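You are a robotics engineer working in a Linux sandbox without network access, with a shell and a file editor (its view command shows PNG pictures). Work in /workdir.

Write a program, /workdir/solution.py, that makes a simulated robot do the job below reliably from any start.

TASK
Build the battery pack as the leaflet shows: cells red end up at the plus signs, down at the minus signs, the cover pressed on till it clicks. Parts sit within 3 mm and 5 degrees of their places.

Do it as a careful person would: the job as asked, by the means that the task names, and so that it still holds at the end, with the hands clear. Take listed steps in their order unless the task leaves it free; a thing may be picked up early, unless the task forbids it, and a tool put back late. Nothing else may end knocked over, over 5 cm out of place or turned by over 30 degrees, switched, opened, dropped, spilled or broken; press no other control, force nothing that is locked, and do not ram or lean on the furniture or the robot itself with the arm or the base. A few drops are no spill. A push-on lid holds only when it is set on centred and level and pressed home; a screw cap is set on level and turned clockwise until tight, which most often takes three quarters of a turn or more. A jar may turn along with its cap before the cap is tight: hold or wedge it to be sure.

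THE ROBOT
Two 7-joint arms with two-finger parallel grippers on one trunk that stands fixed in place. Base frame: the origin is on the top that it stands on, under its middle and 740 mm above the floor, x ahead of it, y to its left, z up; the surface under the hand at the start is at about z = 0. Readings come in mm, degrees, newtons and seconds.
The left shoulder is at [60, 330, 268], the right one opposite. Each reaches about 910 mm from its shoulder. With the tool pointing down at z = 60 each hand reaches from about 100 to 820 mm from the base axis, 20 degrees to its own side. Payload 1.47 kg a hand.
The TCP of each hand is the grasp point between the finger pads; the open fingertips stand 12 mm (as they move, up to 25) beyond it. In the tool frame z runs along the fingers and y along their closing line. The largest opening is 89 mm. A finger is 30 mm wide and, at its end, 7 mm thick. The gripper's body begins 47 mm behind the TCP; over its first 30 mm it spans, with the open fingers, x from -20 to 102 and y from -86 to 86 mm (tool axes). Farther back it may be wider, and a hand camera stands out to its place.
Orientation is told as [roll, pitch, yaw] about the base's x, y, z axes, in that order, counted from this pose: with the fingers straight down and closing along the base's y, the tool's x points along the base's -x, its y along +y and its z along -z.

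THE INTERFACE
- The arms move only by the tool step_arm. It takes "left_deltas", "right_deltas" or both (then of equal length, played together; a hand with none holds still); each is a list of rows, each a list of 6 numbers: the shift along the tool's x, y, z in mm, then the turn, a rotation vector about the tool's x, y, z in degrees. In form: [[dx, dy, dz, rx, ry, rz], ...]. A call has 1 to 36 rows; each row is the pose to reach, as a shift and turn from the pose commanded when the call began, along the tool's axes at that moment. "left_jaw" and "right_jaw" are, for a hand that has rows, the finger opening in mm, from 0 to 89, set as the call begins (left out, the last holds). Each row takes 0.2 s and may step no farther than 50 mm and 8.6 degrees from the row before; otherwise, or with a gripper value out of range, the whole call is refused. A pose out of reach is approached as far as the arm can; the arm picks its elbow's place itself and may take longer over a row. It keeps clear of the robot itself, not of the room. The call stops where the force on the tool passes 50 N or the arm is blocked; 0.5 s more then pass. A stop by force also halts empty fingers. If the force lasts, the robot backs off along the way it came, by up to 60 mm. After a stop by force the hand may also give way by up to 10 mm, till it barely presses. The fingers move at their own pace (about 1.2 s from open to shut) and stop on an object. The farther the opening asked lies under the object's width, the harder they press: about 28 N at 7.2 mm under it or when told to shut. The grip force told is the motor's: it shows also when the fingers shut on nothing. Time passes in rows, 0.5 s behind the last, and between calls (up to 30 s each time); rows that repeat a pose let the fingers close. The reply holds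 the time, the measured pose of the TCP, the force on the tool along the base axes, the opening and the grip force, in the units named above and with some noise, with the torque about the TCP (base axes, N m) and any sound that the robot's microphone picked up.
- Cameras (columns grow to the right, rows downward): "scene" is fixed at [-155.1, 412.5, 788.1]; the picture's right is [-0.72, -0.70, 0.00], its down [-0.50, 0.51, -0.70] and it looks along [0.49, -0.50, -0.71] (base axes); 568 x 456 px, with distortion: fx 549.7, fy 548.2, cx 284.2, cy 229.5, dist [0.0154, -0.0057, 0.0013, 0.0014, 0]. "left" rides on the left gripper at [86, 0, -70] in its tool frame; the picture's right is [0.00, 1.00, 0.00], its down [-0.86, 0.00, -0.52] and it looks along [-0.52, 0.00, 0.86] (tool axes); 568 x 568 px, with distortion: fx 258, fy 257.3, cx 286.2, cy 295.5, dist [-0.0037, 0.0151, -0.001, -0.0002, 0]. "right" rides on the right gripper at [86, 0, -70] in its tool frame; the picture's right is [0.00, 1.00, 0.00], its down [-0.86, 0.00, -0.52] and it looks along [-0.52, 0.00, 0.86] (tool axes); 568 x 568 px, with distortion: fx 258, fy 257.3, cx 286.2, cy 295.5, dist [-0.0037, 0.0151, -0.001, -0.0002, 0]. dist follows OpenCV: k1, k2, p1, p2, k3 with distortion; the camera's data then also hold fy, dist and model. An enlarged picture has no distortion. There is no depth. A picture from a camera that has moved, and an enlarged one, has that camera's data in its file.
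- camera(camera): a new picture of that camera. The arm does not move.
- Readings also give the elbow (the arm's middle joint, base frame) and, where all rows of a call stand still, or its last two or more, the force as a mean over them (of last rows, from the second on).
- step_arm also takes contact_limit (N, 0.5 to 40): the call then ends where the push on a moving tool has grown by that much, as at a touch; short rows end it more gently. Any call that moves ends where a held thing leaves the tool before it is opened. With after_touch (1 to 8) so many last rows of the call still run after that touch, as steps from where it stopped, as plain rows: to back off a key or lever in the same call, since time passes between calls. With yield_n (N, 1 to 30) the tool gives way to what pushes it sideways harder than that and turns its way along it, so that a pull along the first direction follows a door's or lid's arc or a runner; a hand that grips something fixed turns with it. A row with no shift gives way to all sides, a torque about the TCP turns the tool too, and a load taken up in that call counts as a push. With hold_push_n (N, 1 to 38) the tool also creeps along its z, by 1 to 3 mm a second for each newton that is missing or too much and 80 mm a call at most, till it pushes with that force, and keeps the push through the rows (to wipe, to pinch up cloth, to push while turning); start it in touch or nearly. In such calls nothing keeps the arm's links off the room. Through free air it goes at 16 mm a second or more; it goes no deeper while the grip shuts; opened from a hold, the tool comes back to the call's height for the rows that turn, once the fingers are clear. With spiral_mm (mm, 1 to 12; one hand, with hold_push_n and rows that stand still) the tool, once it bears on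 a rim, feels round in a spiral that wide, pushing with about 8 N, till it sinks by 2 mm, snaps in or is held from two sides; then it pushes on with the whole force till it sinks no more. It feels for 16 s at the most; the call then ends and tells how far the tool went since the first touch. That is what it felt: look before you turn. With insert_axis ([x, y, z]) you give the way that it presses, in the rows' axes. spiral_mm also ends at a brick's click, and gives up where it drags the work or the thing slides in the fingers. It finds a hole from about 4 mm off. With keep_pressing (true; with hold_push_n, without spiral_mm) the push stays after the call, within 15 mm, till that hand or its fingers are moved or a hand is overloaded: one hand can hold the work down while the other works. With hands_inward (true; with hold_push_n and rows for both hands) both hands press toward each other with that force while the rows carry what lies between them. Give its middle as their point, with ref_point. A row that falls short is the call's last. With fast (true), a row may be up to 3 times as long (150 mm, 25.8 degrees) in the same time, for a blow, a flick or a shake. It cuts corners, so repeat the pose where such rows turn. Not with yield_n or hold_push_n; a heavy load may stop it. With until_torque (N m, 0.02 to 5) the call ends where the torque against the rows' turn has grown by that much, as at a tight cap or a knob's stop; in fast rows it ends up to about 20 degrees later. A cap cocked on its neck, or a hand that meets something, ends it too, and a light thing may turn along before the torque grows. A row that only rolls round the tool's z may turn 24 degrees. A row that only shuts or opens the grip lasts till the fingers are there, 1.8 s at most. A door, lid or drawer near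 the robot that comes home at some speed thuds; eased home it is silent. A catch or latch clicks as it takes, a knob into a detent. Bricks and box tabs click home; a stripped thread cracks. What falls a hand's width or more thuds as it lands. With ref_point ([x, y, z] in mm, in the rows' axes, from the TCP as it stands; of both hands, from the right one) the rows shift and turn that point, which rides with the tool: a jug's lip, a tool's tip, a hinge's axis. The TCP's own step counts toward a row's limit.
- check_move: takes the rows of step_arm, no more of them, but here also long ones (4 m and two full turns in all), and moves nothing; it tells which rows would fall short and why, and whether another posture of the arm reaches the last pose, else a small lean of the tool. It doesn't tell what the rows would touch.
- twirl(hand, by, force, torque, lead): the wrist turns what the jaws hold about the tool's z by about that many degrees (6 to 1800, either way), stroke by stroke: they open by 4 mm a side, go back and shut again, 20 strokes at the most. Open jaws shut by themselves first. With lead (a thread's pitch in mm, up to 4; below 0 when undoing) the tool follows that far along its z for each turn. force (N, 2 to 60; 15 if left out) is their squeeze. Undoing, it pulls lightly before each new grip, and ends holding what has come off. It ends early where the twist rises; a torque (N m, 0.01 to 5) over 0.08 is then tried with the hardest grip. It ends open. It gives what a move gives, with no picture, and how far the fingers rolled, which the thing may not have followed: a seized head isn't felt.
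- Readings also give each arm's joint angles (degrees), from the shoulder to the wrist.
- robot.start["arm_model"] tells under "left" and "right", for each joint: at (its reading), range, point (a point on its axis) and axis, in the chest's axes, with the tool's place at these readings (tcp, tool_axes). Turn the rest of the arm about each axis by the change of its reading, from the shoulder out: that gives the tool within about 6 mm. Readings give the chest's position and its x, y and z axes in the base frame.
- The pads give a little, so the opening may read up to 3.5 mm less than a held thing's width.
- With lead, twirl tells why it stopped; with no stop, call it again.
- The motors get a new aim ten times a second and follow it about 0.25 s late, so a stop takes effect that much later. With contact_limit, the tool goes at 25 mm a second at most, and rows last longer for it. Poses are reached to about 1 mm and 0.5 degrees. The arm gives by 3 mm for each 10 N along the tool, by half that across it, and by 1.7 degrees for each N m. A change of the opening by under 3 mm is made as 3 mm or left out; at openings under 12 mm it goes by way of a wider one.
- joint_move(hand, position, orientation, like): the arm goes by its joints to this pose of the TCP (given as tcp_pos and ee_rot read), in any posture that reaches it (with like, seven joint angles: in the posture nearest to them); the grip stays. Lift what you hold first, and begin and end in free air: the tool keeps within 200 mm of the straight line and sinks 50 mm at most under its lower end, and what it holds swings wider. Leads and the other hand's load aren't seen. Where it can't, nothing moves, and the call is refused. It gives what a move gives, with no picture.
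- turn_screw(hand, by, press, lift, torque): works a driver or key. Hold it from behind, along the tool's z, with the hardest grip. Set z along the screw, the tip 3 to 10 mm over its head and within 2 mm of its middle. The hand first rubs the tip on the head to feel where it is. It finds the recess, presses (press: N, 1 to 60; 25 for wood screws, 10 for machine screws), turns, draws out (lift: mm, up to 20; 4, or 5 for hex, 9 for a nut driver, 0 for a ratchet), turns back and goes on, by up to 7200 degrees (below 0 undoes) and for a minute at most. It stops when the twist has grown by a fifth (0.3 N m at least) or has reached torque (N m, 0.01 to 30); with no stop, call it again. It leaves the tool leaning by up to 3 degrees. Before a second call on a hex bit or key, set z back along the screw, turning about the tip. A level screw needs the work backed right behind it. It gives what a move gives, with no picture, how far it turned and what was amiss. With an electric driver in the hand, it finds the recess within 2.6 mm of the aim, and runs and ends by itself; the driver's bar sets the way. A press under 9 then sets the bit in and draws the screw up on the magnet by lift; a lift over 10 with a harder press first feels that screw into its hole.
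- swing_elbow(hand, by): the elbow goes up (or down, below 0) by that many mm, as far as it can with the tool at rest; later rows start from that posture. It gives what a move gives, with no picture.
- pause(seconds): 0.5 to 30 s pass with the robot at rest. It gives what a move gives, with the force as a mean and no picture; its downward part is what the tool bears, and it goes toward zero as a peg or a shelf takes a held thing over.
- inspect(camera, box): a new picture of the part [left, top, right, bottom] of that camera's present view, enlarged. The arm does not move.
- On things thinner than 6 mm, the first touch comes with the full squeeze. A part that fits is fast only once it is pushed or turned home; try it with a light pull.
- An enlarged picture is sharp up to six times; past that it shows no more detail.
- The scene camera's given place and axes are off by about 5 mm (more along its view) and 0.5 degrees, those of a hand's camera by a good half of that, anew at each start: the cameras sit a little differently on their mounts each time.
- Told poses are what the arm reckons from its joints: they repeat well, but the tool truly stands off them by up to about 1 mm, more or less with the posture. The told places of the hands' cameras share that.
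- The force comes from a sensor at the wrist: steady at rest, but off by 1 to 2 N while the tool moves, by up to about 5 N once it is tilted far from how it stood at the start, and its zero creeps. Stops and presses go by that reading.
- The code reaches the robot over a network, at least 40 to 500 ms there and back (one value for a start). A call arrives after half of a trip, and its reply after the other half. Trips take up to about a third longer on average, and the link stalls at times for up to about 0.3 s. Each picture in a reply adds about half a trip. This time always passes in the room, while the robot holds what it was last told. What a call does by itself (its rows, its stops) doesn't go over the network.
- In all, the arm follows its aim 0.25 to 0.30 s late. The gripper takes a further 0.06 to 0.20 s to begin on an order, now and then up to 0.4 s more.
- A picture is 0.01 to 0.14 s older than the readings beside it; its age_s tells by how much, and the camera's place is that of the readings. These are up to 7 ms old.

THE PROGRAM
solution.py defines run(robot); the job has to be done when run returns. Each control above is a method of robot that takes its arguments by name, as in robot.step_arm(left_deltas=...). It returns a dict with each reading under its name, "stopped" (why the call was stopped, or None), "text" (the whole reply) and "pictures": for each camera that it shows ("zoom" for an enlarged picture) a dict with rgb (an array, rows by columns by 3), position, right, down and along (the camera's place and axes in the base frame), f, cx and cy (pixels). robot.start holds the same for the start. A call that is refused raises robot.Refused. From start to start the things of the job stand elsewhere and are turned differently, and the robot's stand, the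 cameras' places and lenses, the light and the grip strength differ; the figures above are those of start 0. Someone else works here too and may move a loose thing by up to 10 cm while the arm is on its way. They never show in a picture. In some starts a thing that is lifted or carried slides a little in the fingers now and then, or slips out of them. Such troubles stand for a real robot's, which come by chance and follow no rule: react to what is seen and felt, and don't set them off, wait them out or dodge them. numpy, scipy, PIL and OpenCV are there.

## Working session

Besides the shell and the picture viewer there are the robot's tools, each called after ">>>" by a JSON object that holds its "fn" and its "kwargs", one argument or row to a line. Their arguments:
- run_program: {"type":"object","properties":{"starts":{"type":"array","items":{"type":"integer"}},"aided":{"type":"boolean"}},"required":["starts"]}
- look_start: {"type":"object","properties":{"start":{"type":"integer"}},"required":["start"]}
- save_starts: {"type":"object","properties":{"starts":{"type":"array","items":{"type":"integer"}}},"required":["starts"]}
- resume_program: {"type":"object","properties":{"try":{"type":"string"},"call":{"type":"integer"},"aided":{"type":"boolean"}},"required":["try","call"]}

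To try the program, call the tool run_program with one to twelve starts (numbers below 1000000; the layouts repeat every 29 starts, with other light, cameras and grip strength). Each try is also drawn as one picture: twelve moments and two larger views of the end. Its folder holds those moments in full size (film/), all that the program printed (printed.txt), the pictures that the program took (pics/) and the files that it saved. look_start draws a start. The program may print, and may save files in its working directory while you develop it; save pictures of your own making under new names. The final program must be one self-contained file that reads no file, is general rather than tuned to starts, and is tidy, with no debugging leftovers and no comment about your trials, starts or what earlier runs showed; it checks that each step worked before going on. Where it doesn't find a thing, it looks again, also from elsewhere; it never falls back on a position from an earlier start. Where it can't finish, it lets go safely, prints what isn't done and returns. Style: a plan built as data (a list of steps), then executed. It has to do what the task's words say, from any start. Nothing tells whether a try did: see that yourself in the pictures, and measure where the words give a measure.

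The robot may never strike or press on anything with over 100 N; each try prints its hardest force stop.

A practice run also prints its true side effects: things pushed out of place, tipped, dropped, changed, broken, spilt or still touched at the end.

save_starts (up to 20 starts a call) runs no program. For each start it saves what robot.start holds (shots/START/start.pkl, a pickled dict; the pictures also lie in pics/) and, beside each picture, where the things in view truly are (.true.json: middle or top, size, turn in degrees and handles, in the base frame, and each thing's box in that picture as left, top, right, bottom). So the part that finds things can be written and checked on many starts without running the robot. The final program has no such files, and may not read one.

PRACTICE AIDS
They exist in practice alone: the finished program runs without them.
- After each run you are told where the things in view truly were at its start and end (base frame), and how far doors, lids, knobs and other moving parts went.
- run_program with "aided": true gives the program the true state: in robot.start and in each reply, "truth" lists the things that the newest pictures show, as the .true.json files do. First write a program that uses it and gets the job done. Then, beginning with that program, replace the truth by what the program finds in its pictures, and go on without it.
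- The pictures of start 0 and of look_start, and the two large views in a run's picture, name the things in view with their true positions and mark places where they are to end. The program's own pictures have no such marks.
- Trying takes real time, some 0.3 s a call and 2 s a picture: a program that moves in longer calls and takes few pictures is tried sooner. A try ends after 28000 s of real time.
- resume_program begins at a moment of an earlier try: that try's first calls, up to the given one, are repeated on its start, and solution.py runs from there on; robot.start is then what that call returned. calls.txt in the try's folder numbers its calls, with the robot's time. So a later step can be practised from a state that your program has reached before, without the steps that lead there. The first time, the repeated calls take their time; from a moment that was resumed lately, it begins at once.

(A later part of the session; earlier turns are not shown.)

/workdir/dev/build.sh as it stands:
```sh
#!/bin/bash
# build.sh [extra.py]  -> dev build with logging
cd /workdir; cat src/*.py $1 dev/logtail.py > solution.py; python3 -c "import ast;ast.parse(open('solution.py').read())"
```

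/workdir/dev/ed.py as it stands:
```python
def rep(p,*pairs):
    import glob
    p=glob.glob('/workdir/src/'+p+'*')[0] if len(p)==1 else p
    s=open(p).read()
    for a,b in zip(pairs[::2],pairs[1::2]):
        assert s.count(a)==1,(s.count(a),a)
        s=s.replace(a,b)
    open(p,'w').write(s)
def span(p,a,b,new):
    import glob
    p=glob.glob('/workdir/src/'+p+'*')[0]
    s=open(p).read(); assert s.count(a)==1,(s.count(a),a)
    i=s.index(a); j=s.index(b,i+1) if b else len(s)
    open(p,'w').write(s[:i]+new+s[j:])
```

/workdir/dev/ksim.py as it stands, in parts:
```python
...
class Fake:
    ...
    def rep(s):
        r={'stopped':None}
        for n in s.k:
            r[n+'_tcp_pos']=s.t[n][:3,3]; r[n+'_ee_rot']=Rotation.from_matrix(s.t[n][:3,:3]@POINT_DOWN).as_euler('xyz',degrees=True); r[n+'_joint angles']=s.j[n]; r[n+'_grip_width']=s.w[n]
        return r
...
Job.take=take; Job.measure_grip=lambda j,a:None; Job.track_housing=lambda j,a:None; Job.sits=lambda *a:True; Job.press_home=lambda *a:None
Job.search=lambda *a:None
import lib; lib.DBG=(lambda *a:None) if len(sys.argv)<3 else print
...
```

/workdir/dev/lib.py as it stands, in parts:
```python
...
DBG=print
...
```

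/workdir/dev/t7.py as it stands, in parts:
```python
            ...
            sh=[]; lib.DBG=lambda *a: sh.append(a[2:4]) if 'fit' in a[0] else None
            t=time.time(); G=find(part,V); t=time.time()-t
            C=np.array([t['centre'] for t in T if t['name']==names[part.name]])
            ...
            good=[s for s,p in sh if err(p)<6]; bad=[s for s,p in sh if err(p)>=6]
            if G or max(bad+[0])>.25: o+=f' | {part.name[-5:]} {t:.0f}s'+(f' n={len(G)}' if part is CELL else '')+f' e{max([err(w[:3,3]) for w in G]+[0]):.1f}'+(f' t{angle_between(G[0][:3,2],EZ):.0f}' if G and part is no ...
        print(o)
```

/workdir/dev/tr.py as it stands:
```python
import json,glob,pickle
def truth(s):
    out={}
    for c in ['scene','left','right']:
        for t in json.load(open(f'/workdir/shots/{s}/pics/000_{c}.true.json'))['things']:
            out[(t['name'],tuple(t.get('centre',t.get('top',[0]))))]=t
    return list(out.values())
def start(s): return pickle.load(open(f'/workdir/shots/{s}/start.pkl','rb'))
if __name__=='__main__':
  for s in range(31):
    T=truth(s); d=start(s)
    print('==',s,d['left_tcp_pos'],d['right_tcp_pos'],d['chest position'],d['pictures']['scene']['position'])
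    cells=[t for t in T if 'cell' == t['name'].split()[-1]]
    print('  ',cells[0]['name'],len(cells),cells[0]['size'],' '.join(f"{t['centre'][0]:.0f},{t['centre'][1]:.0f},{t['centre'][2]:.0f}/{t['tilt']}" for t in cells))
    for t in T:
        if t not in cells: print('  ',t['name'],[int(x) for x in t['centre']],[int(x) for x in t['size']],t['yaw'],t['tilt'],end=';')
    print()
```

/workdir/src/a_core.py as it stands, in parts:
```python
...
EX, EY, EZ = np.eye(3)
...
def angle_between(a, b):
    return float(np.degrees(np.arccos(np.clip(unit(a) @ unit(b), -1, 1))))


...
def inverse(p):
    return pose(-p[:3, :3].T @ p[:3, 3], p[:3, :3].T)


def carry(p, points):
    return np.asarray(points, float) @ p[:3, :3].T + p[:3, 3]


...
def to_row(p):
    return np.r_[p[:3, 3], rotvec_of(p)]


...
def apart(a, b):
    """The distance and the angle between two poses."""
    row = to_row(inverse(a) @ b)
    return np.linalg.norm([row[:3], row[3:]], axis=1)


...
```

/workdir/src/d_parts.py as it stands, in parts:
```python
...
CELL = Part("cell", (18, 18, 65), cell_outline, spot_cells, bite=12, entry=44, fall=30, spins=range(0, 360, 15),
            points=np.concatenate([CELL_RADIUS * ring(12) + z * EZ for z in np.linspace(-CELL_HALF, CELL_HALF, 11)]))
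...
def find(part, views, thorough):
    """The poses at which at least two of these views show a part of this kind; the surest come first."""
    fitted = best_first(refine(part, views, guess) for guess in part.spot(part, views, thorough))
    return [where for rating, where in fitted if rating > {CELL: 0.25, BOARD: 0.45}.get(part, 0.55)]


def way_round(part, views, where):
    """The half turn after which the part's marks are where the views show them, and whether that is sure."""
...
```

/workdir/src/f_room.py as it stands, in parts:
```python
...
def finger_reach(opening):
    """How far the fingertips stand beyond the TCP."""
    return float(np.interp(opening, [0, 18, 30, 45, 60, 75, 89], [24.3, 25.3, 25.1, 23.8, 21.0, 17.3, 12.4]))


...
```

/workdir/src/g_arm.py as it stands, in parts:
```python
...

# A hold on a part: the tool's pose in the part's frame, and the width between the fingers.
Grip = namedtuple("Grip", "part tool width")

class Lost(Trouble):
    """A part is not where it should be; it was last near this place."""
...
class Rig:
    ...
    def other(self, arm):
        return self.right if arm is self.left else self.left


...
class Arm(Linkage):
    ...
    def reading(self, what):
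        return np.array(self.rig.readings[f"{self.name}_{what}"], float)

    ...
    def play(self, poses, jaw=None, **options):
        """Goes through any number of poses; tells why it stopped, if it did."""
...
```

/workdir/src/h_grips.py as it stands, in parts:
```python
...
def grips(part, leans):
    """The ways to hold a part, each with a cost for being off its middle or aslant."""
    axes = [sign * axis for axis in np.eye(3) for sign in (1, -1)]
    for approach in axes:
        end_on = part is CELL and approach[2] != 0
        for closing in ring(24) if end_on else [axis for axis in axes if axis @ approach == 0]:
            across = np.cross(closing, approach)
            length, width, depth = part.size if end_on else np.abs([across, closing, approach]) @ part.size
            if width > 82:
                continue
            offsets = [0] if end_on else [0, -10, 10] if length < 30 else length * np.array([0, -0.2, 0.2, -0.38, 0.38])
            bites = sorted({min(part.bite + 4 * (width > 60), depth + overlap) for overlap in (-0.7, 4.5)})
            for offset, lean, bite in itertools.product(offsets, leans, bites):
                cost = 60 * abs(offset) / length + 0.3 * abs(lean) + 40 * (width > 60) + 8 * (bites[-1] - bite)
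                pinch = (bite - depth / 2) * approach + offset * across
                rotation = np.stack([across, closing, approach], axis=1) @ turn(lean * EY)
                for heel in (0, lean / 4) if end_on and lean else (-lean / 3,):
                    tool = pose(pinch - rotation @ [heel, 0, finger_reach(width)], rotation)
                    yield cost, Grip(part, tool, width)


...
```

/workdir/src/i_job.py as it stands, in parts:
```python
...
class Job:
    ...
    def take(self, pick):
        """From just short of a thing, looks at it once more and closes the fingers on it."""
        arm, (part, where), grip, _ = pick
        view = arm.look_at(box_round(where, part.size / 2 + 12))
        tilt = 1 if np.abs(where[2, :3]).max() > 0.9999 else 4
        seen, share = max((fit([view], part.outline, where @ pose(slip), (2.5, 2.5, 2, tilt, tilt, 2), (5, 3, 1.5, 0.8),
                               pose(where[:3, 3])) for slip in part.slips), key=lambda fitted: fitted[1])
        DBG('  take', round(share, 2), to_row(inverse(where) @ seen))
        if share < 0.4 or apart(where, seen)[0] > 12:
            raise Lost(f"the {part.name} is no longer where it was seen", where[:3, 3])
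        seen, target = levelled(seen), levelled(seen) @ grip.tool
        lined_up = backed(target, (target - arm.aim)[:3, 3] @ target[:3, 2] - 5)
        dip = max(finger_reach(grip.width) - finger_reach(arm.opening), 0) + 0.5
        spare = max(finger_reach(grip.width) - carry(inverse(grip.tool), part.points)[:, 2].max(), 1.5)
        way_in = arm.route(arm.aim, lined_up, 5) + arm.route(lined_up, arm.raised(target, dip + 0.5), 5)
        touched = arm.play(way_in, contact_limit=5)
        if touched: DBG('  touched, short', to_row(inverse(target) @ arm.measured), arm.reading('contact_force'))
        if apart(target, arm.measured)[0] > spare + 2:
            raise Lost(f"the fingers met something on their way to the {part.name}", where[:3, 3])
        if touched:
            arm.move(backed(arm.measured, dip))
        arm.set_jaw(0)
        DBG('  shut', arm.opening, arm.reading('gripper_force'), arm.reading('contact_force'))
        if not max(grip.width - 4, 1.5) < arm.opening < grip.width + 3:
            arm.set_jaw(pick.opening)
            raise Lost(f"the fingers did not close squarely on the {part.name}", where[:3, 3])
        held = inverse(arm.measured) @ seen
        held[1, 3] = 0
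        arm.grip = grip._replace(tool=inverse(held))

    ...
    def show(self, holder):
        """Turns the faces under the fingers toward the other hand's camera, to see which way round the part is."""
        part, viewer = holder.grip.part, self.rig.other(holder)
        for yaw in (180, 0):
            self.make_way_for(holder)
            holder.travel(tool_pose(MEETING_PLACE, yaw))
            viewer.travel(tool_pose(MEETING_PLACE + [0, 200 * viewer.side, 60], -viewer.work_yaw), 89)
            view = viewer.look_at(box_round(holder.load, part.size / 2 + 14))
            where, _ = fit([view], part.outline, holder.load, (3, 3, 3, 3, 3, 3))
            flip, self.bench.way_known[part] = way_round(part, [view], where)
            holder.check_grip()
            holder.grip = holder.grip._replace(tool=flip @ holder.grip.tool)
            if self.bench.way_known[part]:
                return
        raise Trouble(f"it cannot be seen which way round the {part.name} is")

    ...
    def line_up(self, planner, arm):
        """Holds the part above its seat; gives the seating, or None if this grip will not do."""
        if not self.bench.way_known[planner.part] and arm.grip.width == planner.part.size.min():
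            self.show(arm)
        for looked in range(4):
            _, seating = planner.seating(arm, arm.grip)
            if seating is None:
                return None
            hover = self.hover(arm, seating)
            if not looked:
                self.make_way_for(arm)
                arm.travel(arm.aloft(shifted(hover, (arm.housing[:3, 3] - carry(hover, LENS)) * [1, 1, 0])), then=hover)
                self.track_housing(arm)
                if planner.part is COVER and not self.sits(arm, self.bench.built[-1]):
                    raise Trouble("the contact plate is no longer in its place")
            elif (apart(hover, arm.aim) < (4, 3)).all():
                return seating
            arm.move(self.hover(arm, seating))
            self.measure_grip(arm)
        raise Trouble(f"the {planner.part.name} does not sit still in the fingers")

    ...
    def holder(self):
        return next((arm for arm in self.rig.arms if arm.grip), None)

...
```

```bash
cd /workdir/dev && cat > e7.py <<'E'
from ed import *
rep('g','''# A hold on a part: the tool's pose in the part's frame, and the width between the fingers.
Grip = namedtuple("Grip", "part tool width")''','''# A hold on a part: the tool's pose in the part's frame, the width between the fingers,
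# and how far they reach past it.
Grip = namedtuple("Grip", "part tool width overlap")''')
rep('h','Grip(part, tool, width)','Grip(part, tool, width, bite - depth)')
rep('i','''        spare = max(finger_reach(grip.width) - carry(inverse(grip.tool), part.points)[:, 2].max(), 1.5)
''','','''        touched = arm.play(way_in, contact_limit=5)
        if touched: DBG('  touched, short', to_row(inverse(target) @ arm.measured), arm.reading('contact_force'))
        if apart(target, arm.measured)[0] > spare + 2:
            raise Lost(f"the fingers met something on their way to the {part.name}", where[:3, 3])
        if touched:
''','''        if arm.play(way_in, contact_limit=5):
            DBG('  touched, short', to_row(inverse(target) @ arm.measured), arm.reading('contact_force'))
            if apart(target, arm.measured)[0] > max(grip.overlap, 1.5) + 2:
                raise Lost(f"the fingers met something on their way to the {part.name}", where[:3, 3])
''','''        """Turns the faces under the fingers toward the other hand's camera, to see which way round the part is."""
        part, viewer = holder.grip.part, self.rig.other(holder)
        for yaw in (180, 0):
''','''        """Turns the part's broad faces toward the other hand's camera, to see which way round it is."""
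        part, viewer = holder.grip.part, self.rig.other(holder)
        for yaw in (180, 0) if holder.grip.width == part.size.min() else (90, -90):
''','''        if not self.bench.way_known[planner.part] and arm.grip.width == planner.part.size.min():
''','''        held_by_edge = abs(arm.grip.tool[np.argmin(planner.part.size), 2]) < 0.6
        if held_by_edge and not self.bench.way_known[planner.part]:
''')
rep('t7.py','G=find(part,V)','G=find(part,V,False); G=G if part is CELL else G[:1]',"""+f' {(min if""","""+(f' m{int(way_round(part,V,G[0])[1])}' if G and part.mark else '')+(' t'+','.join(f'{angle_between(w[:3,2],EZ):.0f}' for w in G if abs(w[2,2])<.999) if part is CELL else '')+f' {(min if""")
rep('ksim.py','Job.search=lambda *a:None','Job.search=lambda j,p,l:j.bench.way_known.setdefault(p,True)')
E
python3 e7.py; export OMP_NUM_THREADS=1; python3 t7.py '015*' 2 > /tmp/o1.txt & python3 ksim.py 'range(0,29,3)'; wait; cat /tmp/o1.txt
```

```text
0 wall 183 j4 [175, 174] 5s r-cove23
3 wall 102 j4 [178, 176] 6s l far l-cell8 r-cove15
6 wall 106 j4 [177, 173] 5s l-cell8 l far r-cove8
9 wall 197 j4 [173, 176] 14s -cell r-cove23
12 wall 170 j4 [177, 173] 5s r-cove15
15 wall 107 j4 [177, 176] 5s l far l far r-cove8
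18 wall 352 j4 [169, 176] 5s l-cell5 r-cove8
21 wall 174 j4 [178, 176] 5s l far r-cove7
24 wall 122 j4 [177, 169] 5s l-cell15 l-cell8
27 wall 112 j4 [178, 177] 5s l-cell8
14l | cell 6s n=10 e1.8 t76 0.51/0.00 | board 2s e0.6 t0 m1 0.82/0.44
14r | pacer 1s e1.2 t0 1.00/0.00 | plate 1s e1.7 t0 0.83/0.00 | cover 1s e2.5 t0 m1 0.82/0.40
15l | cell 5s n=10 e2.4 t90 0.52/0.00 | board 3s e2.7 t0 m1 0.88/0.67
15r | pacer 1s e1.8 t0 1.00/0.00 | plate 1s e1.8 t0 0.86/0.00 | cover 1s e1.1 t0 m1 0.88/0.00
18l | cell 6s n=10 e1.7 t78 0.53/0.00 | board 3s e1.8 t0 m1 0.87/0.55
18r | pacer 1s e0.3 t0 1.00/0.00 | plate 1s e1.0 t0 0.83/0.00 | cover 1s e1.6 t0 m1 0.82/0.00
19l | cell 6s n=10 e2.3 t90 0.54/0.00 | board 3s e1.9 t0 m1 0.87/0.51
19r | pacer 1s e1.7 t0 1.00/0.00 | plate 1s e1.8 t0 0.83/0.00 | cover 1s e2.1 t0 m1 0.84/0.31
22l | cell 6s n=10 e1.9 t90,90 0.54/0.03 | board 3s e1.0 t0 m1 0.88/0.63
22r | pacer 1s e1.1 t0 1.00/0.00 | plate 1s e1.1 t0 0.83/0.00 | cover 1s e1.6 t0 m1 0.84/0.00
28l | cell 5s n=10 e1.7 t90 0.54/0.00 | board 3s e1.4 t0 m1 0.90/0.66
28r | pacer 1s e1.5 t0 1.00/0.00 | plate 1s e1.6 t0 0.85/0.00 | cover 1s e2.8 t0 m1 0.87/0.00
3l | cell 5s n=10 e4.5 t73 0.43/0.00 | board 3s e4.0 t0 m1 0.88/0.62
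3r | pacer 1s e1.2 t0 1.00/0.00 | plate 1s e1.6 t0 0.84/0.00 | cover 1s e2.8 t0 m1 0.89/0.41
4l | cell 4s n=10 e2.3 t 0.54/0.00 | board 3s e2.9 t0 m1 0.90/0.69
4r | pacer 1s e0.8 t0 1.00/0.00 | plate 1s e1.3 t0 0.85/0.00 | cover 1s e1.4 t0 m1 0.84/0.53
5l | cell 5s n=10 e2.1 t 0.55/0.00 | board 3s e2.4 t0 m1 0.88/0.53
5r | pacer 1s e1.0 t0 0.99/0.00 | plate 1s e1.2 t0 0.83/0.00 | cover 1s e1.9 t0 m1 0.79/0.54
6l | cell 5s n=10 e2.4 t 0.53/0.00 | board 4s e1.2 t0 m1 0.89/0.47
6r | pacer 1s e1.3 t0 1.00/0.00 | plate 1s e1.6 t0 0.83/0.00 | cover 1s e2.6 t0 m1 0.85/0.34
7l | cell 7s n=10 e2.7 t90,76 0.49/0.00 | board 4s e1.3 t0 m1 0.87/0.59
7r | pacer 1s e1.1 t0 1.00/0.00 | plate 1s e1.0 t0 0.85/0.00 | cover 0s e3.1 t0 m1 0.83/0.00
9l | cell 5s n=10 e103.0 t 0.54/0.85 | board 4s e1.3 t0 m1 0.86/0.53
9r | pacer 1s e0.9 t0 1.00/0.00 | plate 1s e1.1 t0 0.85/0.00 | cover 1s e1.3 t0 m1 0.85/0.00
```

```bash
cd /workdir/dev && export OMP_NUM_THREADS=1; python3 t30.py cell x 40 49; python3 t30.py cover | cut -c4-; ./build.sh
```

```text
016_start40 [372, 37, 46] 18 30 | 4s 0.53 [369.  21.  45.] 0 0
016_start49 [363, 230, 42] -23 0 | 4s 0.82 [363. 231.  42.] 0 0
_start29 [300, -339, 23] -113 5 | 1s 0.81 [ 299. -341.   22.] -113 5 [ 299. -340.   24.] -114 4 [ 299. -341.   22.] -113 5
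_start30 [311, -217, 28] 84 2 | 2s 0.76 [ 312. -219.   27.] -97 3 [ 312. -219.   27.] -97 3 [ 312. -219.   27.] -97 3
_start37 [343, -145, 57] -92 42 | 1s 0.86 [ 343. -147.   57.] -92 42 [ 343. -147.   58.] -92 42 [ 343. -147.   57.] -92 42
_start39 [331, -349, 26] -163 180 | 1s 0.85 [ 331. -350.   25.] -163 0 [ 331. -350.   25.] -163 0 [ 331. -350.   25.] -163 0
_start40 [229, -263, 22] 18 9 | 1s 0.75 [ 227. -264.   21.] -161 11 [ 227. -264.   21.] -161 10 [ 227. -263.   21.] -162 9
_start41 [182, -22, 21] -137 4 | 1s 0.77 [182. -22.  20.] -138 3 [182. -22.  19.] -138 4 [182. -21.  19.] -137 4
_start42 [348, -150, 58] -89 44 | 1s 0.94 [ 347. -150.   58.] -89 44 [ 347. -150.   58.] -89 44 [ 347. -150.   58.] -89 44
_start49 [289, -207, 56] 87 41 | 1s 0.91 [ 289. -207.   56.] -94 41 [ 289. -207.   56.] -94 41 [ 289. -208.   56.] -93 41
_start54 [156, -536, 26] 7 0 | 1s 0.88 [ 156. -537.   25.] -173 0 [ 156. -537.   25.] -173 0 [ 156. -537.   25.] -173 0
```

>>> {"fn": "run_program", "kwargs": {
  "starts": [95,97,98,99,100,104,107,108,110,111,113,114]
}}

```text
start 95: the program ran to its end; ended at 387 s after 239 calls; force stops 0; side effects: none; picture: runs/017_start95/film.png
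truly, at the start (base frame, mm): green cell middle [270.0, 289.0, 44.0], turned -92.0 degrees; green cell middle [268.0, 239.0, 44.0], turned -92.0 degrees; green cell middle [266.0, 190.0, 44.0], turned -92.0 degrees; green cell middle [321.0, 312.0, 44.0], turned -92.0 degrees; green cell middle [319.0, 262.0, 44.0], turned -92.0 degrees; green cell middle [317.0, 212.0, 44.0], turned -92.0 degrees; green cell middle [314.0, 162.0, 44.0], turned -92.0 degrees; green cell middle [370.0, 285.0, 44.0], turned -92.0 degrees; green cell middle [368.0, 235.0, 44.0], turned -92.0 degrees; green cell middle [452.0, 158.0, 42.0], turned 141.0 degrees; blue circuit board middle [440.0, 232.0, 37.0], turned -92.0 degrees; white cell spacer middle [369.0, -323.0, 22.0], turned -82.0 degrees; yellow contact plate middle [446.0, -312.0, 19.0], turned -82.0 degrees; red pack cover middle [282.0, -336.0, 26.0], turned -82.0 degrees; cell housing middle [349.0, -50.0, 53.0], turned -90.0 degrees; battery leaflet middle [606.0, -27.0, 133.0], turned -90.0 degrees
truly, at the end (base frame, mm): green cell middle [331.0, -92.0, 51.0], turned -95.0 degrees; green cell middle [352.0, -71.0, 51.0], turned -94.0 degrees; green cell middle [331.0, -50.0, 51.0], turned -94.0 degrees; green cell middle [352.0, -7.0, 51.0], turned -93.0 degrees; green cell middle [331.0, -29.0, 51.0], turned -102.0 degrees; blue circuit board middle [366.0, -49.0, 55.0], turned -90.0 degrees; red pack cover middle [345.0, -50.0, 79.0], turned -91.0 degrees; cell board middle [347.0, 236.0, 15.0], turned -92.0 degrees; pack parts board middle [353.0, -326.0, 9.0], turned -82.0 degrees; orange t-shirt middle [455.0, -564.0, 35.0], its own corners (two of the hem, then the upper outer ends) [[460.0, -483.0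, 2.0], [478.0, -559.0, 1.0], [357.0, -580.0, 1.0], [528.0, -503.0, 3.0]], the middle of its top edge [402.0, -656.0, 2.0], 17% lying open; cell housing middle [349.0, -50.0, 53.0], turned -90.0 degrees; pack jig middle [345.0, -50.0, 16.0], turned -90.0 degrees
[238 384s] Done: cover pressed on.

start 97: the program ran to its end; ended at 402 s after 254 calls; force stops 0; side effects: none; picture: runs/017_start97/film.png
truly, at the start (base frame, mm): green cell middle [172.0, 180.0, 33.0], turned -46.0 degrees; green cell middle [256.0, 127.0, 44.0], turned -84.0 degrees; green cell middle [262.0, 77.0, 44.0], turned -84.0 degrees; green cell middle [298.0, 206.0, 44.0], turned -84.0 degrees; green cell middle [304.0, 157.0, 44.0], turned -84.0 degrees; green cell middle [309.0, 107.0, 44.0], turned -84.0 degrees; green cell middle [314.0, 57.0, 44.0], turned -84.0 degrees; green cell middle [351.0, 187.0, 44.0], turned -84.0 degrees; green cell middle [356.0, 137.0, 44.0], turned -84.0 degrees; green cell middle [361.0, 87.0, 44.0], turned -84.0 degrees; blue circuit board middle [429.0, 145.0, 37.0], turned -84.0 degrees; white cell spacer middle [332.0, -439.0, 22.0], turned -95.0 degrees; yellow contact plate middle [409.0, -445.0, 19.0], turned -95.0 degrees; red pack cover middle [244.0, -432.0, 26.0], turned -95.0 degrees; cell board middle [336.0, 135.0, 15.0], turned -84.0 degrees; cell housing middle [349.0, -150.0, 53.0], turned -90.0 degrees
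truly, at the end (base frame, mm): green cell middle [352.0, -129.0, 51.0], turned -78.0 degrees; green cell middle [330.0, -149.0, 51.0], turned -78.0 degrees; green cell middle [330.0, -129.0, 51.0], turned -78.0 degrees; green cell middle [330.0, -108.0, 51.0], turned -78.0 degrees; green cell middle [331.0, -171.0, 51.0], turned -78.0 degrees; green cell middle [351.0, -149.0, 51.0], turned -84.0 degrees; green cell middle [351.0, -107.0, 51.0], turned -84.0 degrees; green cell middle [351.0, -171.0, 51.0], turned -77.0 degrees; green cell middle [351.0, -191.0, 51.0], turned -77.0 degrees; blue circuit board middle [366.0, -149.0, 55.0], turned -90.0 degrees; red pack cover middle [345.0, -149.0, 79.0], turned -90.0 degrees; cell board middle [336.0, 135.0, 15.0], turned -84.0 degrees; pack parts board middle [316.0, -437.0, 9.0], turned -95.0 degrees; orange t-shirt middle [455.0, -664.0, 35.0], its own corners (two of the hem, then the upper outer ends) [[460.0, -583.0, 2.0], [478.0, -659.0, 1.0], [357.0, -680.0, 1.0], [528.0, -603.0, 3.0]], the middle of its top edge [403.0, -755.0, 2.0], 17% lying open; cell housing middle [349.0, -149.0, 53.0], turned -90.0 degrees; pack jig middle [345.0, -150.0, 16.0], turned -90.0 degrees
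[253 399s] Done: cover pressed on.

start 98: the program ran to its end; ended at 447 s after 285 calls; force stops 0; side effects: none; picture: runs/017_start98/film.png
truly, at the start (base frame, mm): green cell middle [182.0, 279.0, 33.0], turned -116.0 degrees; green cell middle [277.0, 242.0, 44.0], turned -92.0 degrees; green cell middle [220.0, 199.0, 33.0], turned 25.0 degrees; green cell middle [330.0, 315.0, 44.0], turned -92.0 degrees; green cell middle [328.0, 265.0, 44.0], turned -92.0 degrees; green cell middle [327.0, 215.0, 44.0], turned -92.0 degrees; green cell middle [311.0, 125.0, 33.0], turned 20.0 degrees; green cell middle [379.0, 289.0, 44.0], turned -92.0 degrees; green cell middle [377.0, 239.0, 44.0], turned -92.0 degrees; green cell middle [376.0, 189.0, 44.0], turned -92.0 degrees; blue circuit board middle [450.0, 237.0, 37.0], turned -92.0 degrees; white cell spacer middle [325.0, -360.0, 22.0], turned -89.0 degrees; yellow contact plate middle [403.0, -358.0, 19.0], turned -89.0 degrees; red pack cover middle [214.0, -293.0, 26.0], turned -4.0 degrees; battery leaflet middle [577.0, -168.0, 133.0], turned -86.0 degrees; orange t-shirt middle [455.0, -564.0, 35.0], its own corners (two of the hem, then the upper outer ends) [[460.0, -483.0, 2.0], [478.0, -559.0, 1.0], [357.0, -580.0, 1.0], [528.0, -503.0, 3.0]], the middle of its top edge [402.0, -656.0, 2.0], 17% lying open
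truly, at the end (base frame, mm): green cell middle [331.0, -92.0, 51.0], turned -132.0 degrees; green cell middle [351.0, -71.0, 51.0], turned -95.0 degrees; green cell middle [352.0, -92.0, 51.0], turned 25.0 degrees; green cell middle [351.0, -29.0, 51.0], turned -98.0 degrees; green cell middle [331.0, -8.0, 51.0], turned -93.0 degrees; green cell middle [330.0, -29.0, 51.0], turned -94.0 degrees; green cell middle [352.0, -50.0, 51.0], turned 17.0 degrees; green cell middle [352.0, -8.0, 51.0], turned -93.0 degrees; green cell middle [331.0, -71.0, 51.0], turned -92.0 degrees; green cell middle [331.0, -50.0, 51.0], turned -102.0 degrees; blue circuit board middle [367.0, -50.0, 55.0], turned -90.0 degrees; red pack cover middle [345.0, -50.0, 79.0], turned 90.0 degrees; cell board middle [357.0, 239.0, 15.0], turned -92.0 degrees; pack parts board middle [309.0, -360.0, 9.0], turned -89.0 degrees; orange t-shirt middle [455.0, -564.0, 35.0], its own corners (two of the hem, then the upper outer ends) [[460.0, -483.0, 2.0], [478.0, -559.0, 1.0], [357.0, -580.0, 1.0], [528.0, -503.0, 3.0]], the middle of its top edge [402.0, -656.0, 2.0], 17% lying open; battery leaflet middle [577.0, -168.0, 133.0], turned -86.0 degrees
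[284 444s] Done: cover pressed on.

start 99: the program ran to its end; ended at 418 s after 250 calls; force stops 0; side effects: none; picture: runs/017_start99/film.png
truly, at the start (base frame, mm): green cell middle [196.0, 177.0, 33.0], turned -80.0 degrees; green cell middle [270.0, 135.0, 44.0], turned -90.0 degrees; green cell middle [228.0, 80.0, 42.0], turned 50.0 degrees; green cell middle [320.0, 210.0, 44.0], turned -90.0 degrees; green cell middle [320.0, 160.0, 44.0], turned -90.0 degrees; green cell middle [320.0, 110.0, 44.0], turned -90.0 degrees; green cell middle [320.0, 60.0, 44.0], turned -90.0 degrees; green cell middle [370.0, 185.0, 44.0], turned -90.0 degrees; green cell middle [370.0, 135.0, 44.0], turned -90.0 degrees; green cell middle [370.0, 85.0, 44.0], turned -90.0 degrees; blue circuit board middle [443.0, 135.0, 37.0], turned -90.0 degrees; white cell spacer middle [355.0, -421.0, 22.0], turned -90.0 degrees; yellow contact plate middle [433.0, -421.0, 19.0], turned -90.0 degrees; red pack cover middle [258.0, -374.0, 26.0], turned -116.0 degrees; cell housing middle [349.0, -150.0, 53.0], turned -90.0 degrees; pack jig middle [345.0, -150.0, 16.0], turned -90.0 degrees
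truly, at the end (base frame, mm): green cell middle [330.0, -191.0, 51.0], turned -79.0 degrees; green cell middle [330.0, -128.0, 51.0], turned -87.0 degrees; green cell middle [352.0, -192.0, 51.0], turned 53.0 degrees; green cell middle [351.0, -129.0, 51.0], turned -85.0 degrees; green cell middle [351.0, -150.0, 51.0], turned -101.0 degrees; green cell middle [330.0, -171.0, 51.0], turned -85.0 degrees; green cell middle [351.0, -107.0, 51.0], turned -91.0 degrees; green cell middle [330.0, -107.0, 51.0], turned -91.0 degrees; green cell middle [351.0, -171.0, 51.0], turned -85.0 degrees; green cell middle [330.0, -150.0, 51.0], turned -91.0 degrees; blue circuit board middle [366.0, -150.0, 55.0], turned -90.0 degrees; yellow contact plate middle [341.0, -149.0, 85.0], turned -90.0 degrees; red pack cover middle [345.0, -150.0, 79.0], turned -90.0 degrees; cell board middle [350.0, 135.0, 15.0], turned -90.0 degrees; pack parts board middle [339.0, -421.0, 9.0], turned -90.0 degrees; orange t-shirt middle [455.0, -664.0, 35.0], its own corners (two of the hem, then the upper outer ends) [[460.0, -583.0, 2.0], [478.0, -659.0, 1.0], [357.0, -680.0, 1.0], [528.0, -603.0, 3.0]], the middle of its top edge [403.0, -755.0, 2.0], 17% lying open
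[249 414s] Done: cover pressed on.

start 100: the program ran to its end; ended at 405 s after 242 calls; force stops 0; side effects: none; picture: runs/017_start100/film.png
truly, at the start (base frame, mm): green cell middle [237.0, 290.0, 42.0], turned -103.0 degrees; green cell middle [267.0, 236.0, 44.0], turned -91.0 degrees; green cell middle [232.0, 177.0, 42.0], turned -94.0 degrees; green cell middle [318.0, 310.0, 44.0], turned -91.0 degrees; green cell middle [318.0, 260.0, 44.0], turned -91.0 degrees; green cell middle [317.0, 210.0, 44.0], turned -91.0 degrees; green cell middle [316.0, 160.0, 44.0], turned -91.0 degrees; green cell middle [406.0, 263.0, 42.0], turned 158.0 degrees; green cell middle [367.0, 234.0, 44.0], turned -91.0 degrees; green cell middle [367.0, 184.0, 44.0], turned -91.0 degrees; blue circuit board middle [440.0, 233.0, 37.0], turned -91.0 degrees; white cell spacer middle [364.0, -330.0, 22.0], turned -87.0 degrees; yellow contact plate middle [442.0, -326.0, 19.0], turned -87.0 degrees; red pack cover middle [276.0, -335.0, 26.0], turned -87.0 degrees; battery leaflet middle [608.0, -38.0, 133.0], turned -90.0 degrees; cell housing middle [349.0, -50.0, 53.0], turned -90.0 degrees
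truly, at the end (base frame, mm): green cell middle [331.0, -92.0, 51.0], turned -125.0 degrees; green cell middle [352.0, -29.0, 51.0], turned -91.0 degrees; green cell middle [352.0, -92.0, 51.0], turned -95.0 degrees; green cell middle [331.0, -29.0, 51.0], turned -91.0 degrees; green cell middle [352.0, -8.0, 51.0], turned -91.0 degrees; green cell middle [352.0, -71.0, 51.0], turned -93.0 degrees; green cell middle [352.0, -50.0, 51.0], turned -90.0 degrees; green cell middle [331.0, -50.0, 51.0], turned 159.0 degrees; green cell middle [331.0, -71.0, 51.0], turned -91.0 degrees; green cell middle [331.0, -8.0, 51.0], turned -92.0 degrees; blue circuit board middle [366.0, -50.0, 55.0], turned -90.0 degrees; red pack cover middle [345.0, -50.0, 79.0], turned -90.0 degrees; cell board middle [347.0, 235.0, 15.0], turned -91.0 degrees; pack parts board middle [348.0, -331.0, 9.0], turned -87.0 degrees; orange t-shirt middle [455.0, -564.0, 35.0], its own corners (two of the hem, then the upper outer ends) [[460.0, -483.0, 2.0], [478.0, -559.0, 1.0], [357.0, -580.0, 1.0], [528.0, -503.0, 3.0]], the middle of its top edge [403.0, -655.0, 2.0], 17% lying open; cell housing middle [349.0, -50.0, 53.0], turned -90.0 degrees
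[241 401s] Done: cover pressed on.

start 104: the program ran to its end; ended at 481 s after 316 calls; force stops 0; side effects: none; picture: runs/017_start104/film.png
truly, at the start (base frame, mm): green cell middle [256.0, 177.0, 44.0], turned -86.0 degrees; green cell middle [260.0, 127.0, 44.0], turned -86.0 degrees; green cell middle [263.0, 77.0, 44.0], turned -86.0 degrees; green cell middle [304.0, 205.0, 44.0], turned -86.0 degrees; green cell middle [308.0, 155.0, 44.0], turned -86.0 degrees; green cell middle [311.0, 105.0, 44.0], turned -86.0 degrees; green cell middle [315.0, 55.0, 44.0], turned -86.0 degrees; green cell middle [356.0, 183.0, 44.0], turned -86.0 degrees; green cell middle [359.0, 134.0, 44.0], turned -86.0 degrees; green cell middle [363.0, 84.0, 44.0], turned -86.0 degrees; blue circuit board middle [432.0, 139.0, 37.0], turned -86.0 degrees; white cell spacer middle [339.0, -438.0, 22.0], turned -91.0 degrees; yellow contact plate middle [417.0, -440.0, 19.0], turned -91.0 degrees; red pack cover middle [251.0, -412.0, 26.0], turned 104.0 degrees; battery leaflet middle [585.0, -230.0, 133.0], turned -90.0 degrees; cell housing middle [349.0, -150.0, 53.0], turned -90.0 degrees
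truly, at the end (base frame, mm): green cell middle [351.0, -191.0, 51.0], turned -79.0 degrees; green cell middle [330.0, -170.0, 51.0], turned -78.0 degrees; green cell middle [330.0, -107.0, 51.0], turned -99.0 degrees; green cell middle [330.0, -128.0, 51.0], turned -83.0 degrees; green cell middle [330.0, -191.0, 51.0], turned -82.0 degrees; green cell middle [352.0, -128.0, 51.0], turned -82.0 degrees; green cell middle [351.0, -149.0, 51.0], turned -84.0 degrees; green cell middle [351.0, -108.0, 51.0], turned -83.0 degrees; green cell middle [352.0, -170.0, 51.0], turned -79.0 degrees; green cell middle [330.0, -149.0, 51.0], turned -84.0 degrees; blue circuit board middle [366.0, -150.0, 55.0], turned -90.0 degrees; white cell spacer middle [341.0, -149.0, 67.0], turned -90.0 degrees; yellow contact plate middle [341.0, -150.0, 85.0], turned -90.0 degrees; red pack cover middle [210.0, 5.0, 31.0], turned 45.0 degrees; cell board middle [339.0, 132.0, 15.0], turned -86.0 degrees; cell housing middle [349.0, -149.0, 53.0], turned -90.0 degrees
Traceback (most recent call last):
  File "solution.py", line 2026, in run
    try: _run(L)

start 107: the program ran to its end; ended at 432 s after 252 calls; force stops 0; side effects: none; picture: runs/017_start107/film.png
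truly, at the start (base frame, mm): green cell middle [141.0, 225.0, 33.0], turned 41.0 degrees; green cell middle [220.0, 185.0, 44.0], turned -90.0 degrees; green cell middle [147.0, 126.0, 33.0], turned -22.0 degrees; green cell middle [270.0, 260.0, 44.0], turned -90.0 degrees; green cell middle [270.0, 210.0, 44.0], turned -90.0 degrees; green cell middle [270.0, 160.0, 44.0], turned -90.0 degrees; green cell middle [270.0, 110.0, 44.0], turned -90.0 degrees; green cell middle [359.0, 229.0, 42.0], turned -36.0 degrees; green cell middle [320.0, 185.0, 44.0], turned -90.0 degrees; green cell middle [320.0, 135.0, 44.0], turned -90.0 degrees; blue circuit board middle [393.0, 185.0, 37.0], turned -90.0 degrees; white cell spacer middle [319.0, -377.0, 22.0], turned -91.0 degrees; yellow contact plate middle [397.0, -378.0, 19.0], turned -91.0 degrees; red pack cover middle [233.0, -420.0, 26.0], turned 82.0 degrees; cell housing middle [299.0, -100.0, 53.0], turned -90.0 degrees; battery leaflet middle [556.0, -92.0, 133.0], turned -91.0 degrees
truly, at the end (base frame, mm): green cell middle [302.0, -79.0, 51.0], turned -90.0 degrees; green cell middle [281.0, -79.0, 51.0], turned -91.0 degrees; green cell middle [302.0, -58.0, 51.0], turned -90.0 degrees; green cell middle [281.0, -121.0, 51.0], turned -90.0 degrees; green cell middle [302.0, -100.0, 51.0], turned -90.0 degrees; green cell middle [281.0, -100.0, 51.0], turned -32.0 degrees; green cell middle [302.0, -121.0, 51.0], turned -90.0 degrees; green cell middle [281.0, -58.0, 51.0], turned -90.0 degrees; blue circuit board middle [317.0, -100.0, 55.0], turned -90.0 degrees; red pack cover middle [295.0, -100.0, 79.0], turned 90.0 degrees; cell board middle [300.0, 185.0, 15.0], turned -90.0 degrees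; pack parts board middle [303.0, -377.0, 9.0], turned -91.0 degrees; orange t-shirt middle [405.0, -614.0, 35.0], its own corners (two of the hem, then the upper outer ends) [[410.0, -533.0, 2.0], [428.0, -609.0, 1.0], [307.0, -630.0, 1.0], [478.0, -553.0, 3.0]], the middle of its top edge [352.0, -706.0, 2.0], 17% lying open; cell housing middle [299.0, -100.0, 53.0], turned -90.0 degrees; pack jig middle [295.0, -100.0, 16.0], turned -90.0 degrees; battery leaflet middle [556.0, -92.0, 133.0], turned -91.0 degrees
[251 428s] Done: cover pressed on.

start 108: the program ran to its end; ended at 405 s after 249 calls; force stops 0; side effects: none; picture: runs/017_start108/film.png
truly, at the start (base frame, mm): green cell middle [235.0, 244.0, 42.0], turned 169.0 degrees; green cell middle [270.0, 185.0, 44.0], turned -90.0 degrees; green cell middle [270.0, 135.0, 44.0], turned -90.0 degrees; green cell middle [320.0, 260.0, 44.0], turned -90.0 degrees; green cell middle [320.0, 210.0, 44.0], turned -90.0 degrees; green cell middle [320.0, 160.0, 44.0], turned -90.0 degrees; green cell middle [320.0, 110.0, 44.0], turned -90.0 degrees; green cell middle [370.0, 235.0, 44.0], turned -90.0 degrees; green cell middle [370.0, 185.0, 44.0], turned -90.0 degrees; green cell middle [440.0, 103.0, 42.0], turned -114.0 degrees; blue circuit board middle [443.0, 185.0, 37.0], turned -90.0 degrees; white cell spacer middle [359.0, -373.0, 22.0], turned -88.0 degrees; yellow contact plate middle [437.0, -371.0, 19.0], turned -88.0 degrees; red pack cover middle [271.0, -375.0, 26.0], turned -88.0 degrees; cell housing middle [349.0, -100.0, 53.0], turned -90.0 degrees; battery leaflet middle [598.0, -106.0, 133.0], turned -92.0 degrees
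truly, at the end (base frame, mm): green cell middle [351.0, -100.0, 51.0], turned 169.0 degrees; green cell middle [330.0, -121.0, 51.0], turned -88.0 degrees; green cell middle [351.0, -142.0, 51.0], turned -91.0 degrees; green cell middle [351.0, -121.0, 51.0], turned -85.0 degrees; green cell middle [351.0, -58.0, 51.0], turned -91.0 degrees; green cell middle [330.0, -79.0, 51.0], turned -91.0 degrees; green cell middle [330.0, -100.0, 51.0], turned -90.0 degrees; green cell middle [330.0, -58.0, 51.0], turned -91.0 degrees; green cell middle [351.0, -79.0, 51.0], turned -90.0 degrees; green cell middle [330.0, -142.0, 51.0], turned -116.0 degrees; blue circuit board middle [366.0, -100.0, 55.0], turned -90.0 degrees; yellow contact plate middle [340.0, -100.0, 85.0], turned -90.0 degrees; red pack cover middle [345.0, -100.0, 79.0], turned -90.0 degrees; cell board middle [350.0, 185.0, 15.0], turned -90.0 degrees; pack parts board middle [343.0, -373.0, 9.0], turned -88.0 degrees; orange t-shirt middle [455.0, -614.0, 35.0], its own corners (two of the hem, then the upper outer ends) [[460.0, -533.0, 2.0], [478.0, -609.0, 1.0], [357.0, -630.0, 1.0], [528.0, -553.0, 3.0]], the middle of its top edge [402.0, -706.0, 2.0], 17% lying open
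[248 402s] Done: cover pressed on.

start 110: the program ran to its end; ended at 408 s after 234 calls; force stops 0; side effects: none; picture: runs/017_start110/film.png
truly, at the start (base frame, mm): green cell middle [273.0, 244.0, 44.0], turned -96.0 degrees; green cell middle [268.0, 194.0, 44.0], turned -96.0 degrees; green cell middle [262.0, 145.0, 44.0], turned -96.0 degrees; green cell middle [326.0, 263.0, 44.0], turned -96.0 degrees; green cell middle [320.0, 214.0, 44.0], turned -96.0 degrees; green cell middle [315.0, 164.0, 44.0], turned -96.0 degrees; green cell middle [309.0, 114.0, 44.0], turned -96.0 degrees; green cell middle [469.0, 192.0, 42.0], turned -95.0 degrees; green cell middle [367.0, 183.0, 44.0], turned -96.0 degrees; green cell middle [361.0, 134.0, 44.0], turned -96.0 degrees; blue circuit board middle [440.0, 175.0, 37.0], turned -96.0 degrees; white cell spacer middle [362.0, -387.0, 22.0], turned -92.0 degrees; yellow contact plate middle [440.0, -390.0, 19.0], turned -92.0 degrees; red pack cover middle [274.0, -384.0, 26.0], turned -92.0 degrees; cell board middle [347.0, 185.0, 15.0], turned -96.0 degrees; cell housing middle [349.0, -100.0, 53.0], turned -90.0 degrees
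truly, at the end (base frame, mm): green cell middle [351.0, -58.0, 51.0], turned -97.0 degrees; green cell middle [330.0, -121.0, 51.0], turned -103.0 degrees; green cell middle [351.0, -142.0, 51.0], turned -103.0 degrees; green cell middle [351.0, -79.0, 51.0], turned -103.0 degrees; green cell middle [331.0, -100.0, 51.0], turned -102.0 degrees; green cell middle [330.0, -79.0, 51.0], turned -102.0 degrees; green cell middle [331.0, -58.0, 51.0], turned -105.0 degrees; green cell middle [330.0, -142.0, 51.0], turned -167.0 degrees; green cell middle [351.0, -121.0, 51.0], turned -102.0 degrees; green cell middle [351.0, -100.0, 51.0], turned -97.0 degrees; blue circuit board middle [365.0, -100.0, 55.0], turned -90.0 degrees; red pack cover middle [345.0, -100.0, 79.0], turned -90.0 degrees; cell board middle [347.0, 185.0, 15.0], turned -96.0 degrees; pack parts board middle [346.0, -387.0, 9.0], turned -92.0 degrees; orange t-shirt middle [455.0, -614.0, 35.0], its own corners (two of the hem, then the upper outer ends) [[460.0, -533.0, 2.0], [478.0, -609.0, 1.0], [357.0, -630.0, 1.0], [528.0, -553.0, 3.0]], the middle of its top edge [402.0, -706.0, 2.0], 17% lying open; cell housing middle [349.0, -100.0, 53.0], turned -90.0 degrees
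[233 404s] Done: cover pressed on.

start 111: the program ran to its end; ended at 556 s after 342 calls; force stops 0; side effects: none; picture: runs/017_start111/film.png
truly, at the start (base frame, mm): green cell middle [270.0, 385.0, 44.0], turned -90.0 degrees; green cell middle [270.0, 335.0, 44.0], turned -90.0 degrees; green cell middle [182.0, 258.0, 33.0], turned 84.0 degrees; green cell middle [320.0, 410.0, 44.0], turned -90.0 degrees; green cell middle [320.0, 360.0, 44.0], turned -90.0 degrees; green cell middle [320.0, 310.0, 44.0], turned -90.0 degrees; green cell middle [318.0, 220.0, 33.0], turned 165.0 degrees; green cell middle [370.0, 385.0, 44.0], turned -90.0 degrees; green cell middle [370.0, 335.0, 44.0], turned -90.0 degrees; green cell middle [370.0, 285.0, 44.0], turned -90.0 degrees; blue circuit board middle [443.0, 335.0, 37.0], turned -90.0 degrees; white cell spacer middle [368.0, -239.0, 22.0], turned -92.0 degrees; yellow contact plate middle [445.0, -242.0, 19.0], turned -92.0 degrees; red pack cover middle [274.0, -167.0, 26.0], turned 63.0 degrees; cell housing middle [349.0, 50.0, 53.0], turned -90.0 degrees; battery leaflet middle [607.0, 68.0, 133.0], turned -90.0 degrees
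truly, at the end (base frame, mm): green cell middle [352.0, 50.0, 51.0], turned -90.0 degrees; green cell middle [331.0, 29.0, 51.0], turned -91.0 degrees; green cell middle [352.0, 71.0, 51.0], turned -89.0 degrees; green cell middle [331.0, 50.0, 51.0], turned -90.0 degrees; green cell middle [331.0, 71.0, 51.0], turned -90.0 degrees; green cell middle [352.0, 8.0, 51.0], turned 167.0 degrees; green cell middle [352.0, 92.0, 51.0], turned -90.0 degrees; green cell middle [352.0, 29.0, 51.0], turned -91.0 degrees; green cell middle [331.0, 93.0, 51.0], turned -90.0 degrees; blue circuit board middle [366.0, 51.0, 55.0], turned -90.0 degrees; red pack cover middle [345.0, 50.0, 79.0], turned 90.0 degrees; cell board middle [350.0, 335.0, 15.0], turned -90.0 degrees; pack parts board middle [352.0, -239.0, 9.0], turned -92.0 degrees; orange t-shirt middle [455.0, -464.0, 35.0], its own corners (two of the hem, then the upper outer ends) [[460.0, -383.0, 2.0], [478.0, -459.0, 1.0], [357.0, -480.0, 1.0], [528.0, -403.0, 3.0]], the middle of its top edge [402.0, -556.0, 2.0], 17% lying open; cell housing middle [349.0, 50.0, 53.0], turned -90.0 degrees; pack jig middle [345.0, 50.0, 16.0], turned -90.0 degrees
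[341 552s] Done: cover pressed on.

start 113: the program ran to its end; ended at 466 s after 237 calls; force stops 0; side effects: none; picture: runs/017_start113/film.png
truly, at the start (base frame, mm): green cell middle [273.0, 183.0, 44.0], turned -88.0 degrees; green cell middle [275.0, 133.0, 44.0], turned -88.0 degrees; green cell middle [245.0, 73.0, 42.0], turned 95.0 degrees; green cell middle [322.0, 209.0, 44.0], turned -88.0 degrees; green cell middle [324.0, 160.0, 44.0], turned -88.0 degrees; green cell middle [326.0, 110.0, 44.0], turned -88.0 degrees; green cell middle [327.0, 60.0, 44.0], turned -88.0 degrees; green cell middle [405.0, 181.0, 42.0], turned 51.0 degrees; green cell middle [375.0, 136.0, 44.0], turned -88.0 degrees; green cell middle [376.0, 86.0, 44.0], turned -88.0 degrees; blue circuit board middle [448.0, 139.0, 37.0], turned -88.0 degrees; white cell spacer middle [357.0, -438.0, 22.0], turned -90.0 degrees; yellow contact plate middle [435.0, -439.0, 19.0], turned -90.0 degrees; red pack cover middle [258.0, -414.0, 26.0], turned -66.0 degrees; cell housing middle [349.0, -150.0, 53.0], turned -90.0 degrees; cell board middle [355.0, 136.0, 15.0], turned -88.0 degrees
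truly, at the end (base frame, mm): green cell middle [351.0, -150.0, 51.0], turned -87.0 degrees; green cell middle [352.0, -129.0, 51.0], turned -79.0 degrees; green cell middle [331.0, -192.0, 51.0], turned 98.0 degrees; green cell middle [351.0, -171.0, 51.0], turned -86.0 degrees; green cell middle [351.0, -192.0, 51.0], turned -86.0 degrees; green cell middle [331.0, -171.0, 51.0], turned -86.0 degrees; green cell middle [331.0, -108.0, 51.0], turned -86.0 degrees; green cell middle [352.0, -108.0, 51.0], turned 56.0 degrees; green cell middle [331.0, -129.0, 51.0], turned -85.0 degrees; green cell middle [331.0, -150.0, 51.0], turned -86.0 degrees; blue circuit board middle [367.0, -150.0, 55.0], turned -90.0 degrees; red pack cover middle [345.0, -150.0, 79.0], turned -90.0 degrees; cell board middle [355.0, 136.0, 15.0], turned -88.0 degrees; pack parts board middle [341.0, -438.0, 9.0], turned -90.0 degrees; orange t-shirt middle [455.0, -664.0, 35.0], its own corners (two of the hem, then the upper outer ends) [[460.0, -583.0, 2.0], [478.0, -659.0, 1.0], [357.0, -680.0, 1.0], [528.0, -603.0, 3.0]], the middle of its top edge [402.0, -756.0, 2.0], 17% lying open; cell housing middle [349.0, -150.0, 53.0], turned -90.0 degrees
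[236 462s] Done: cover pressed on.

start 114: the program ran to its end; ended at 387 s after 239 calls; force stops 0; side effects: none; picture: runs/017_start114/film.png
truly, at the start (base frame, mm): green cell middle [240.0, 288.0, 42.0], turned -94.0 degrees; green cell middle [266.0, 240.0, 44.0], turned -99.0 degrees; green cell middle [258.0, 190.0, 44.0], turned -99.0 degrees; green cell middle [327.0, 306.0, 44.0], turned -99.0 degrees; green cell middle [319.0, 257.0, 44.0], turned -99.0 degrees; green cell middle [311.0, 207.0, 44.0], turned -99.0 degrees; green cell middle [304.0, 158.0, 44.0], turned -99.0 degrees; green cell middle [373.0, 274.0, 44.0], turned -99.0 degrees; green cell middle [365.0, 224.0, 44.0], turned -99.0 degrees; green cell middle [357.0, 175.0, 44.0], turned -99.0 degrees; blue circuit board middle [437.0, 213.0, 37.0], turned -99.0 degrees; white cell spacer middle [366.0, -335.0, 22.0], turned -90.0 degrees; yellow contact plate middle [444.0, -335.0, 19.0], turned -90.0 degrees; red pack cover middle [266.0, -321.0, 26.0], turned -107.0 degrees; battery leaflet middle [607.0, -23.0, 133.0], turned -91.0 degrees; cell housing middle [349.0, -50.0, 53.0], turned -90.0 degrees
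truly, at the end (base frame, mm): green cell middle [330.0, -92.0, 51.0], turned -104.0 degrees; green cell middle [330.0, -71.0, 51.0], turned -102.0 degrees; green cell middle [331.0, -7.0, 51.0], turned -102.0 degrees; green cell middle [351.0, -29.0, 51.0], turned -102.0 degrees; green cell middle [331.0, -50.0, 51.0], turned -103.0 degrees; green cell middle [330.0, -29.0, 51.0], turned -103.0 degrees; green cell middle [352.0, -91.0, 51.0], turned -103.0 degrees; green cell middle [352.0, -7.0, 51.0], turned -100.0 degrees; green cell middle [351.0, -71.0, 51.0], turned -102.0 degrees; green cell middle [352.0, -50.0, 51.0], turned -98.0 degrees; blue circuit board middle [366.0, -49.0, 55.0], turned -90.0 degrees; red pack cover middle [345.0, -50.0, 79.0], turned -90.0 degrees; cell board middle [345.0, 227.0, 15.0], turned -99.0 degrees; pack parts board middle [350.0, -335.0, 9.0], turned -90.0 degrees; orange t-shirt middle [455.0, -564.0, 35.0], its own corners (two of the hem, then the upper outer ends) [[460.0, -483.0, 2.0], [478.0, -559.0, 1.0], [357.0, -580.0, 1.0], [528.0, -503.0, 3.0]], the middle of its top edge [402.0, -656.0, 2.0], 17% lying open; cell housing middle [349.0, -50.0, 53.0], turned -90.0 degrees
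[238 383s] Done: cover pressed on.
```

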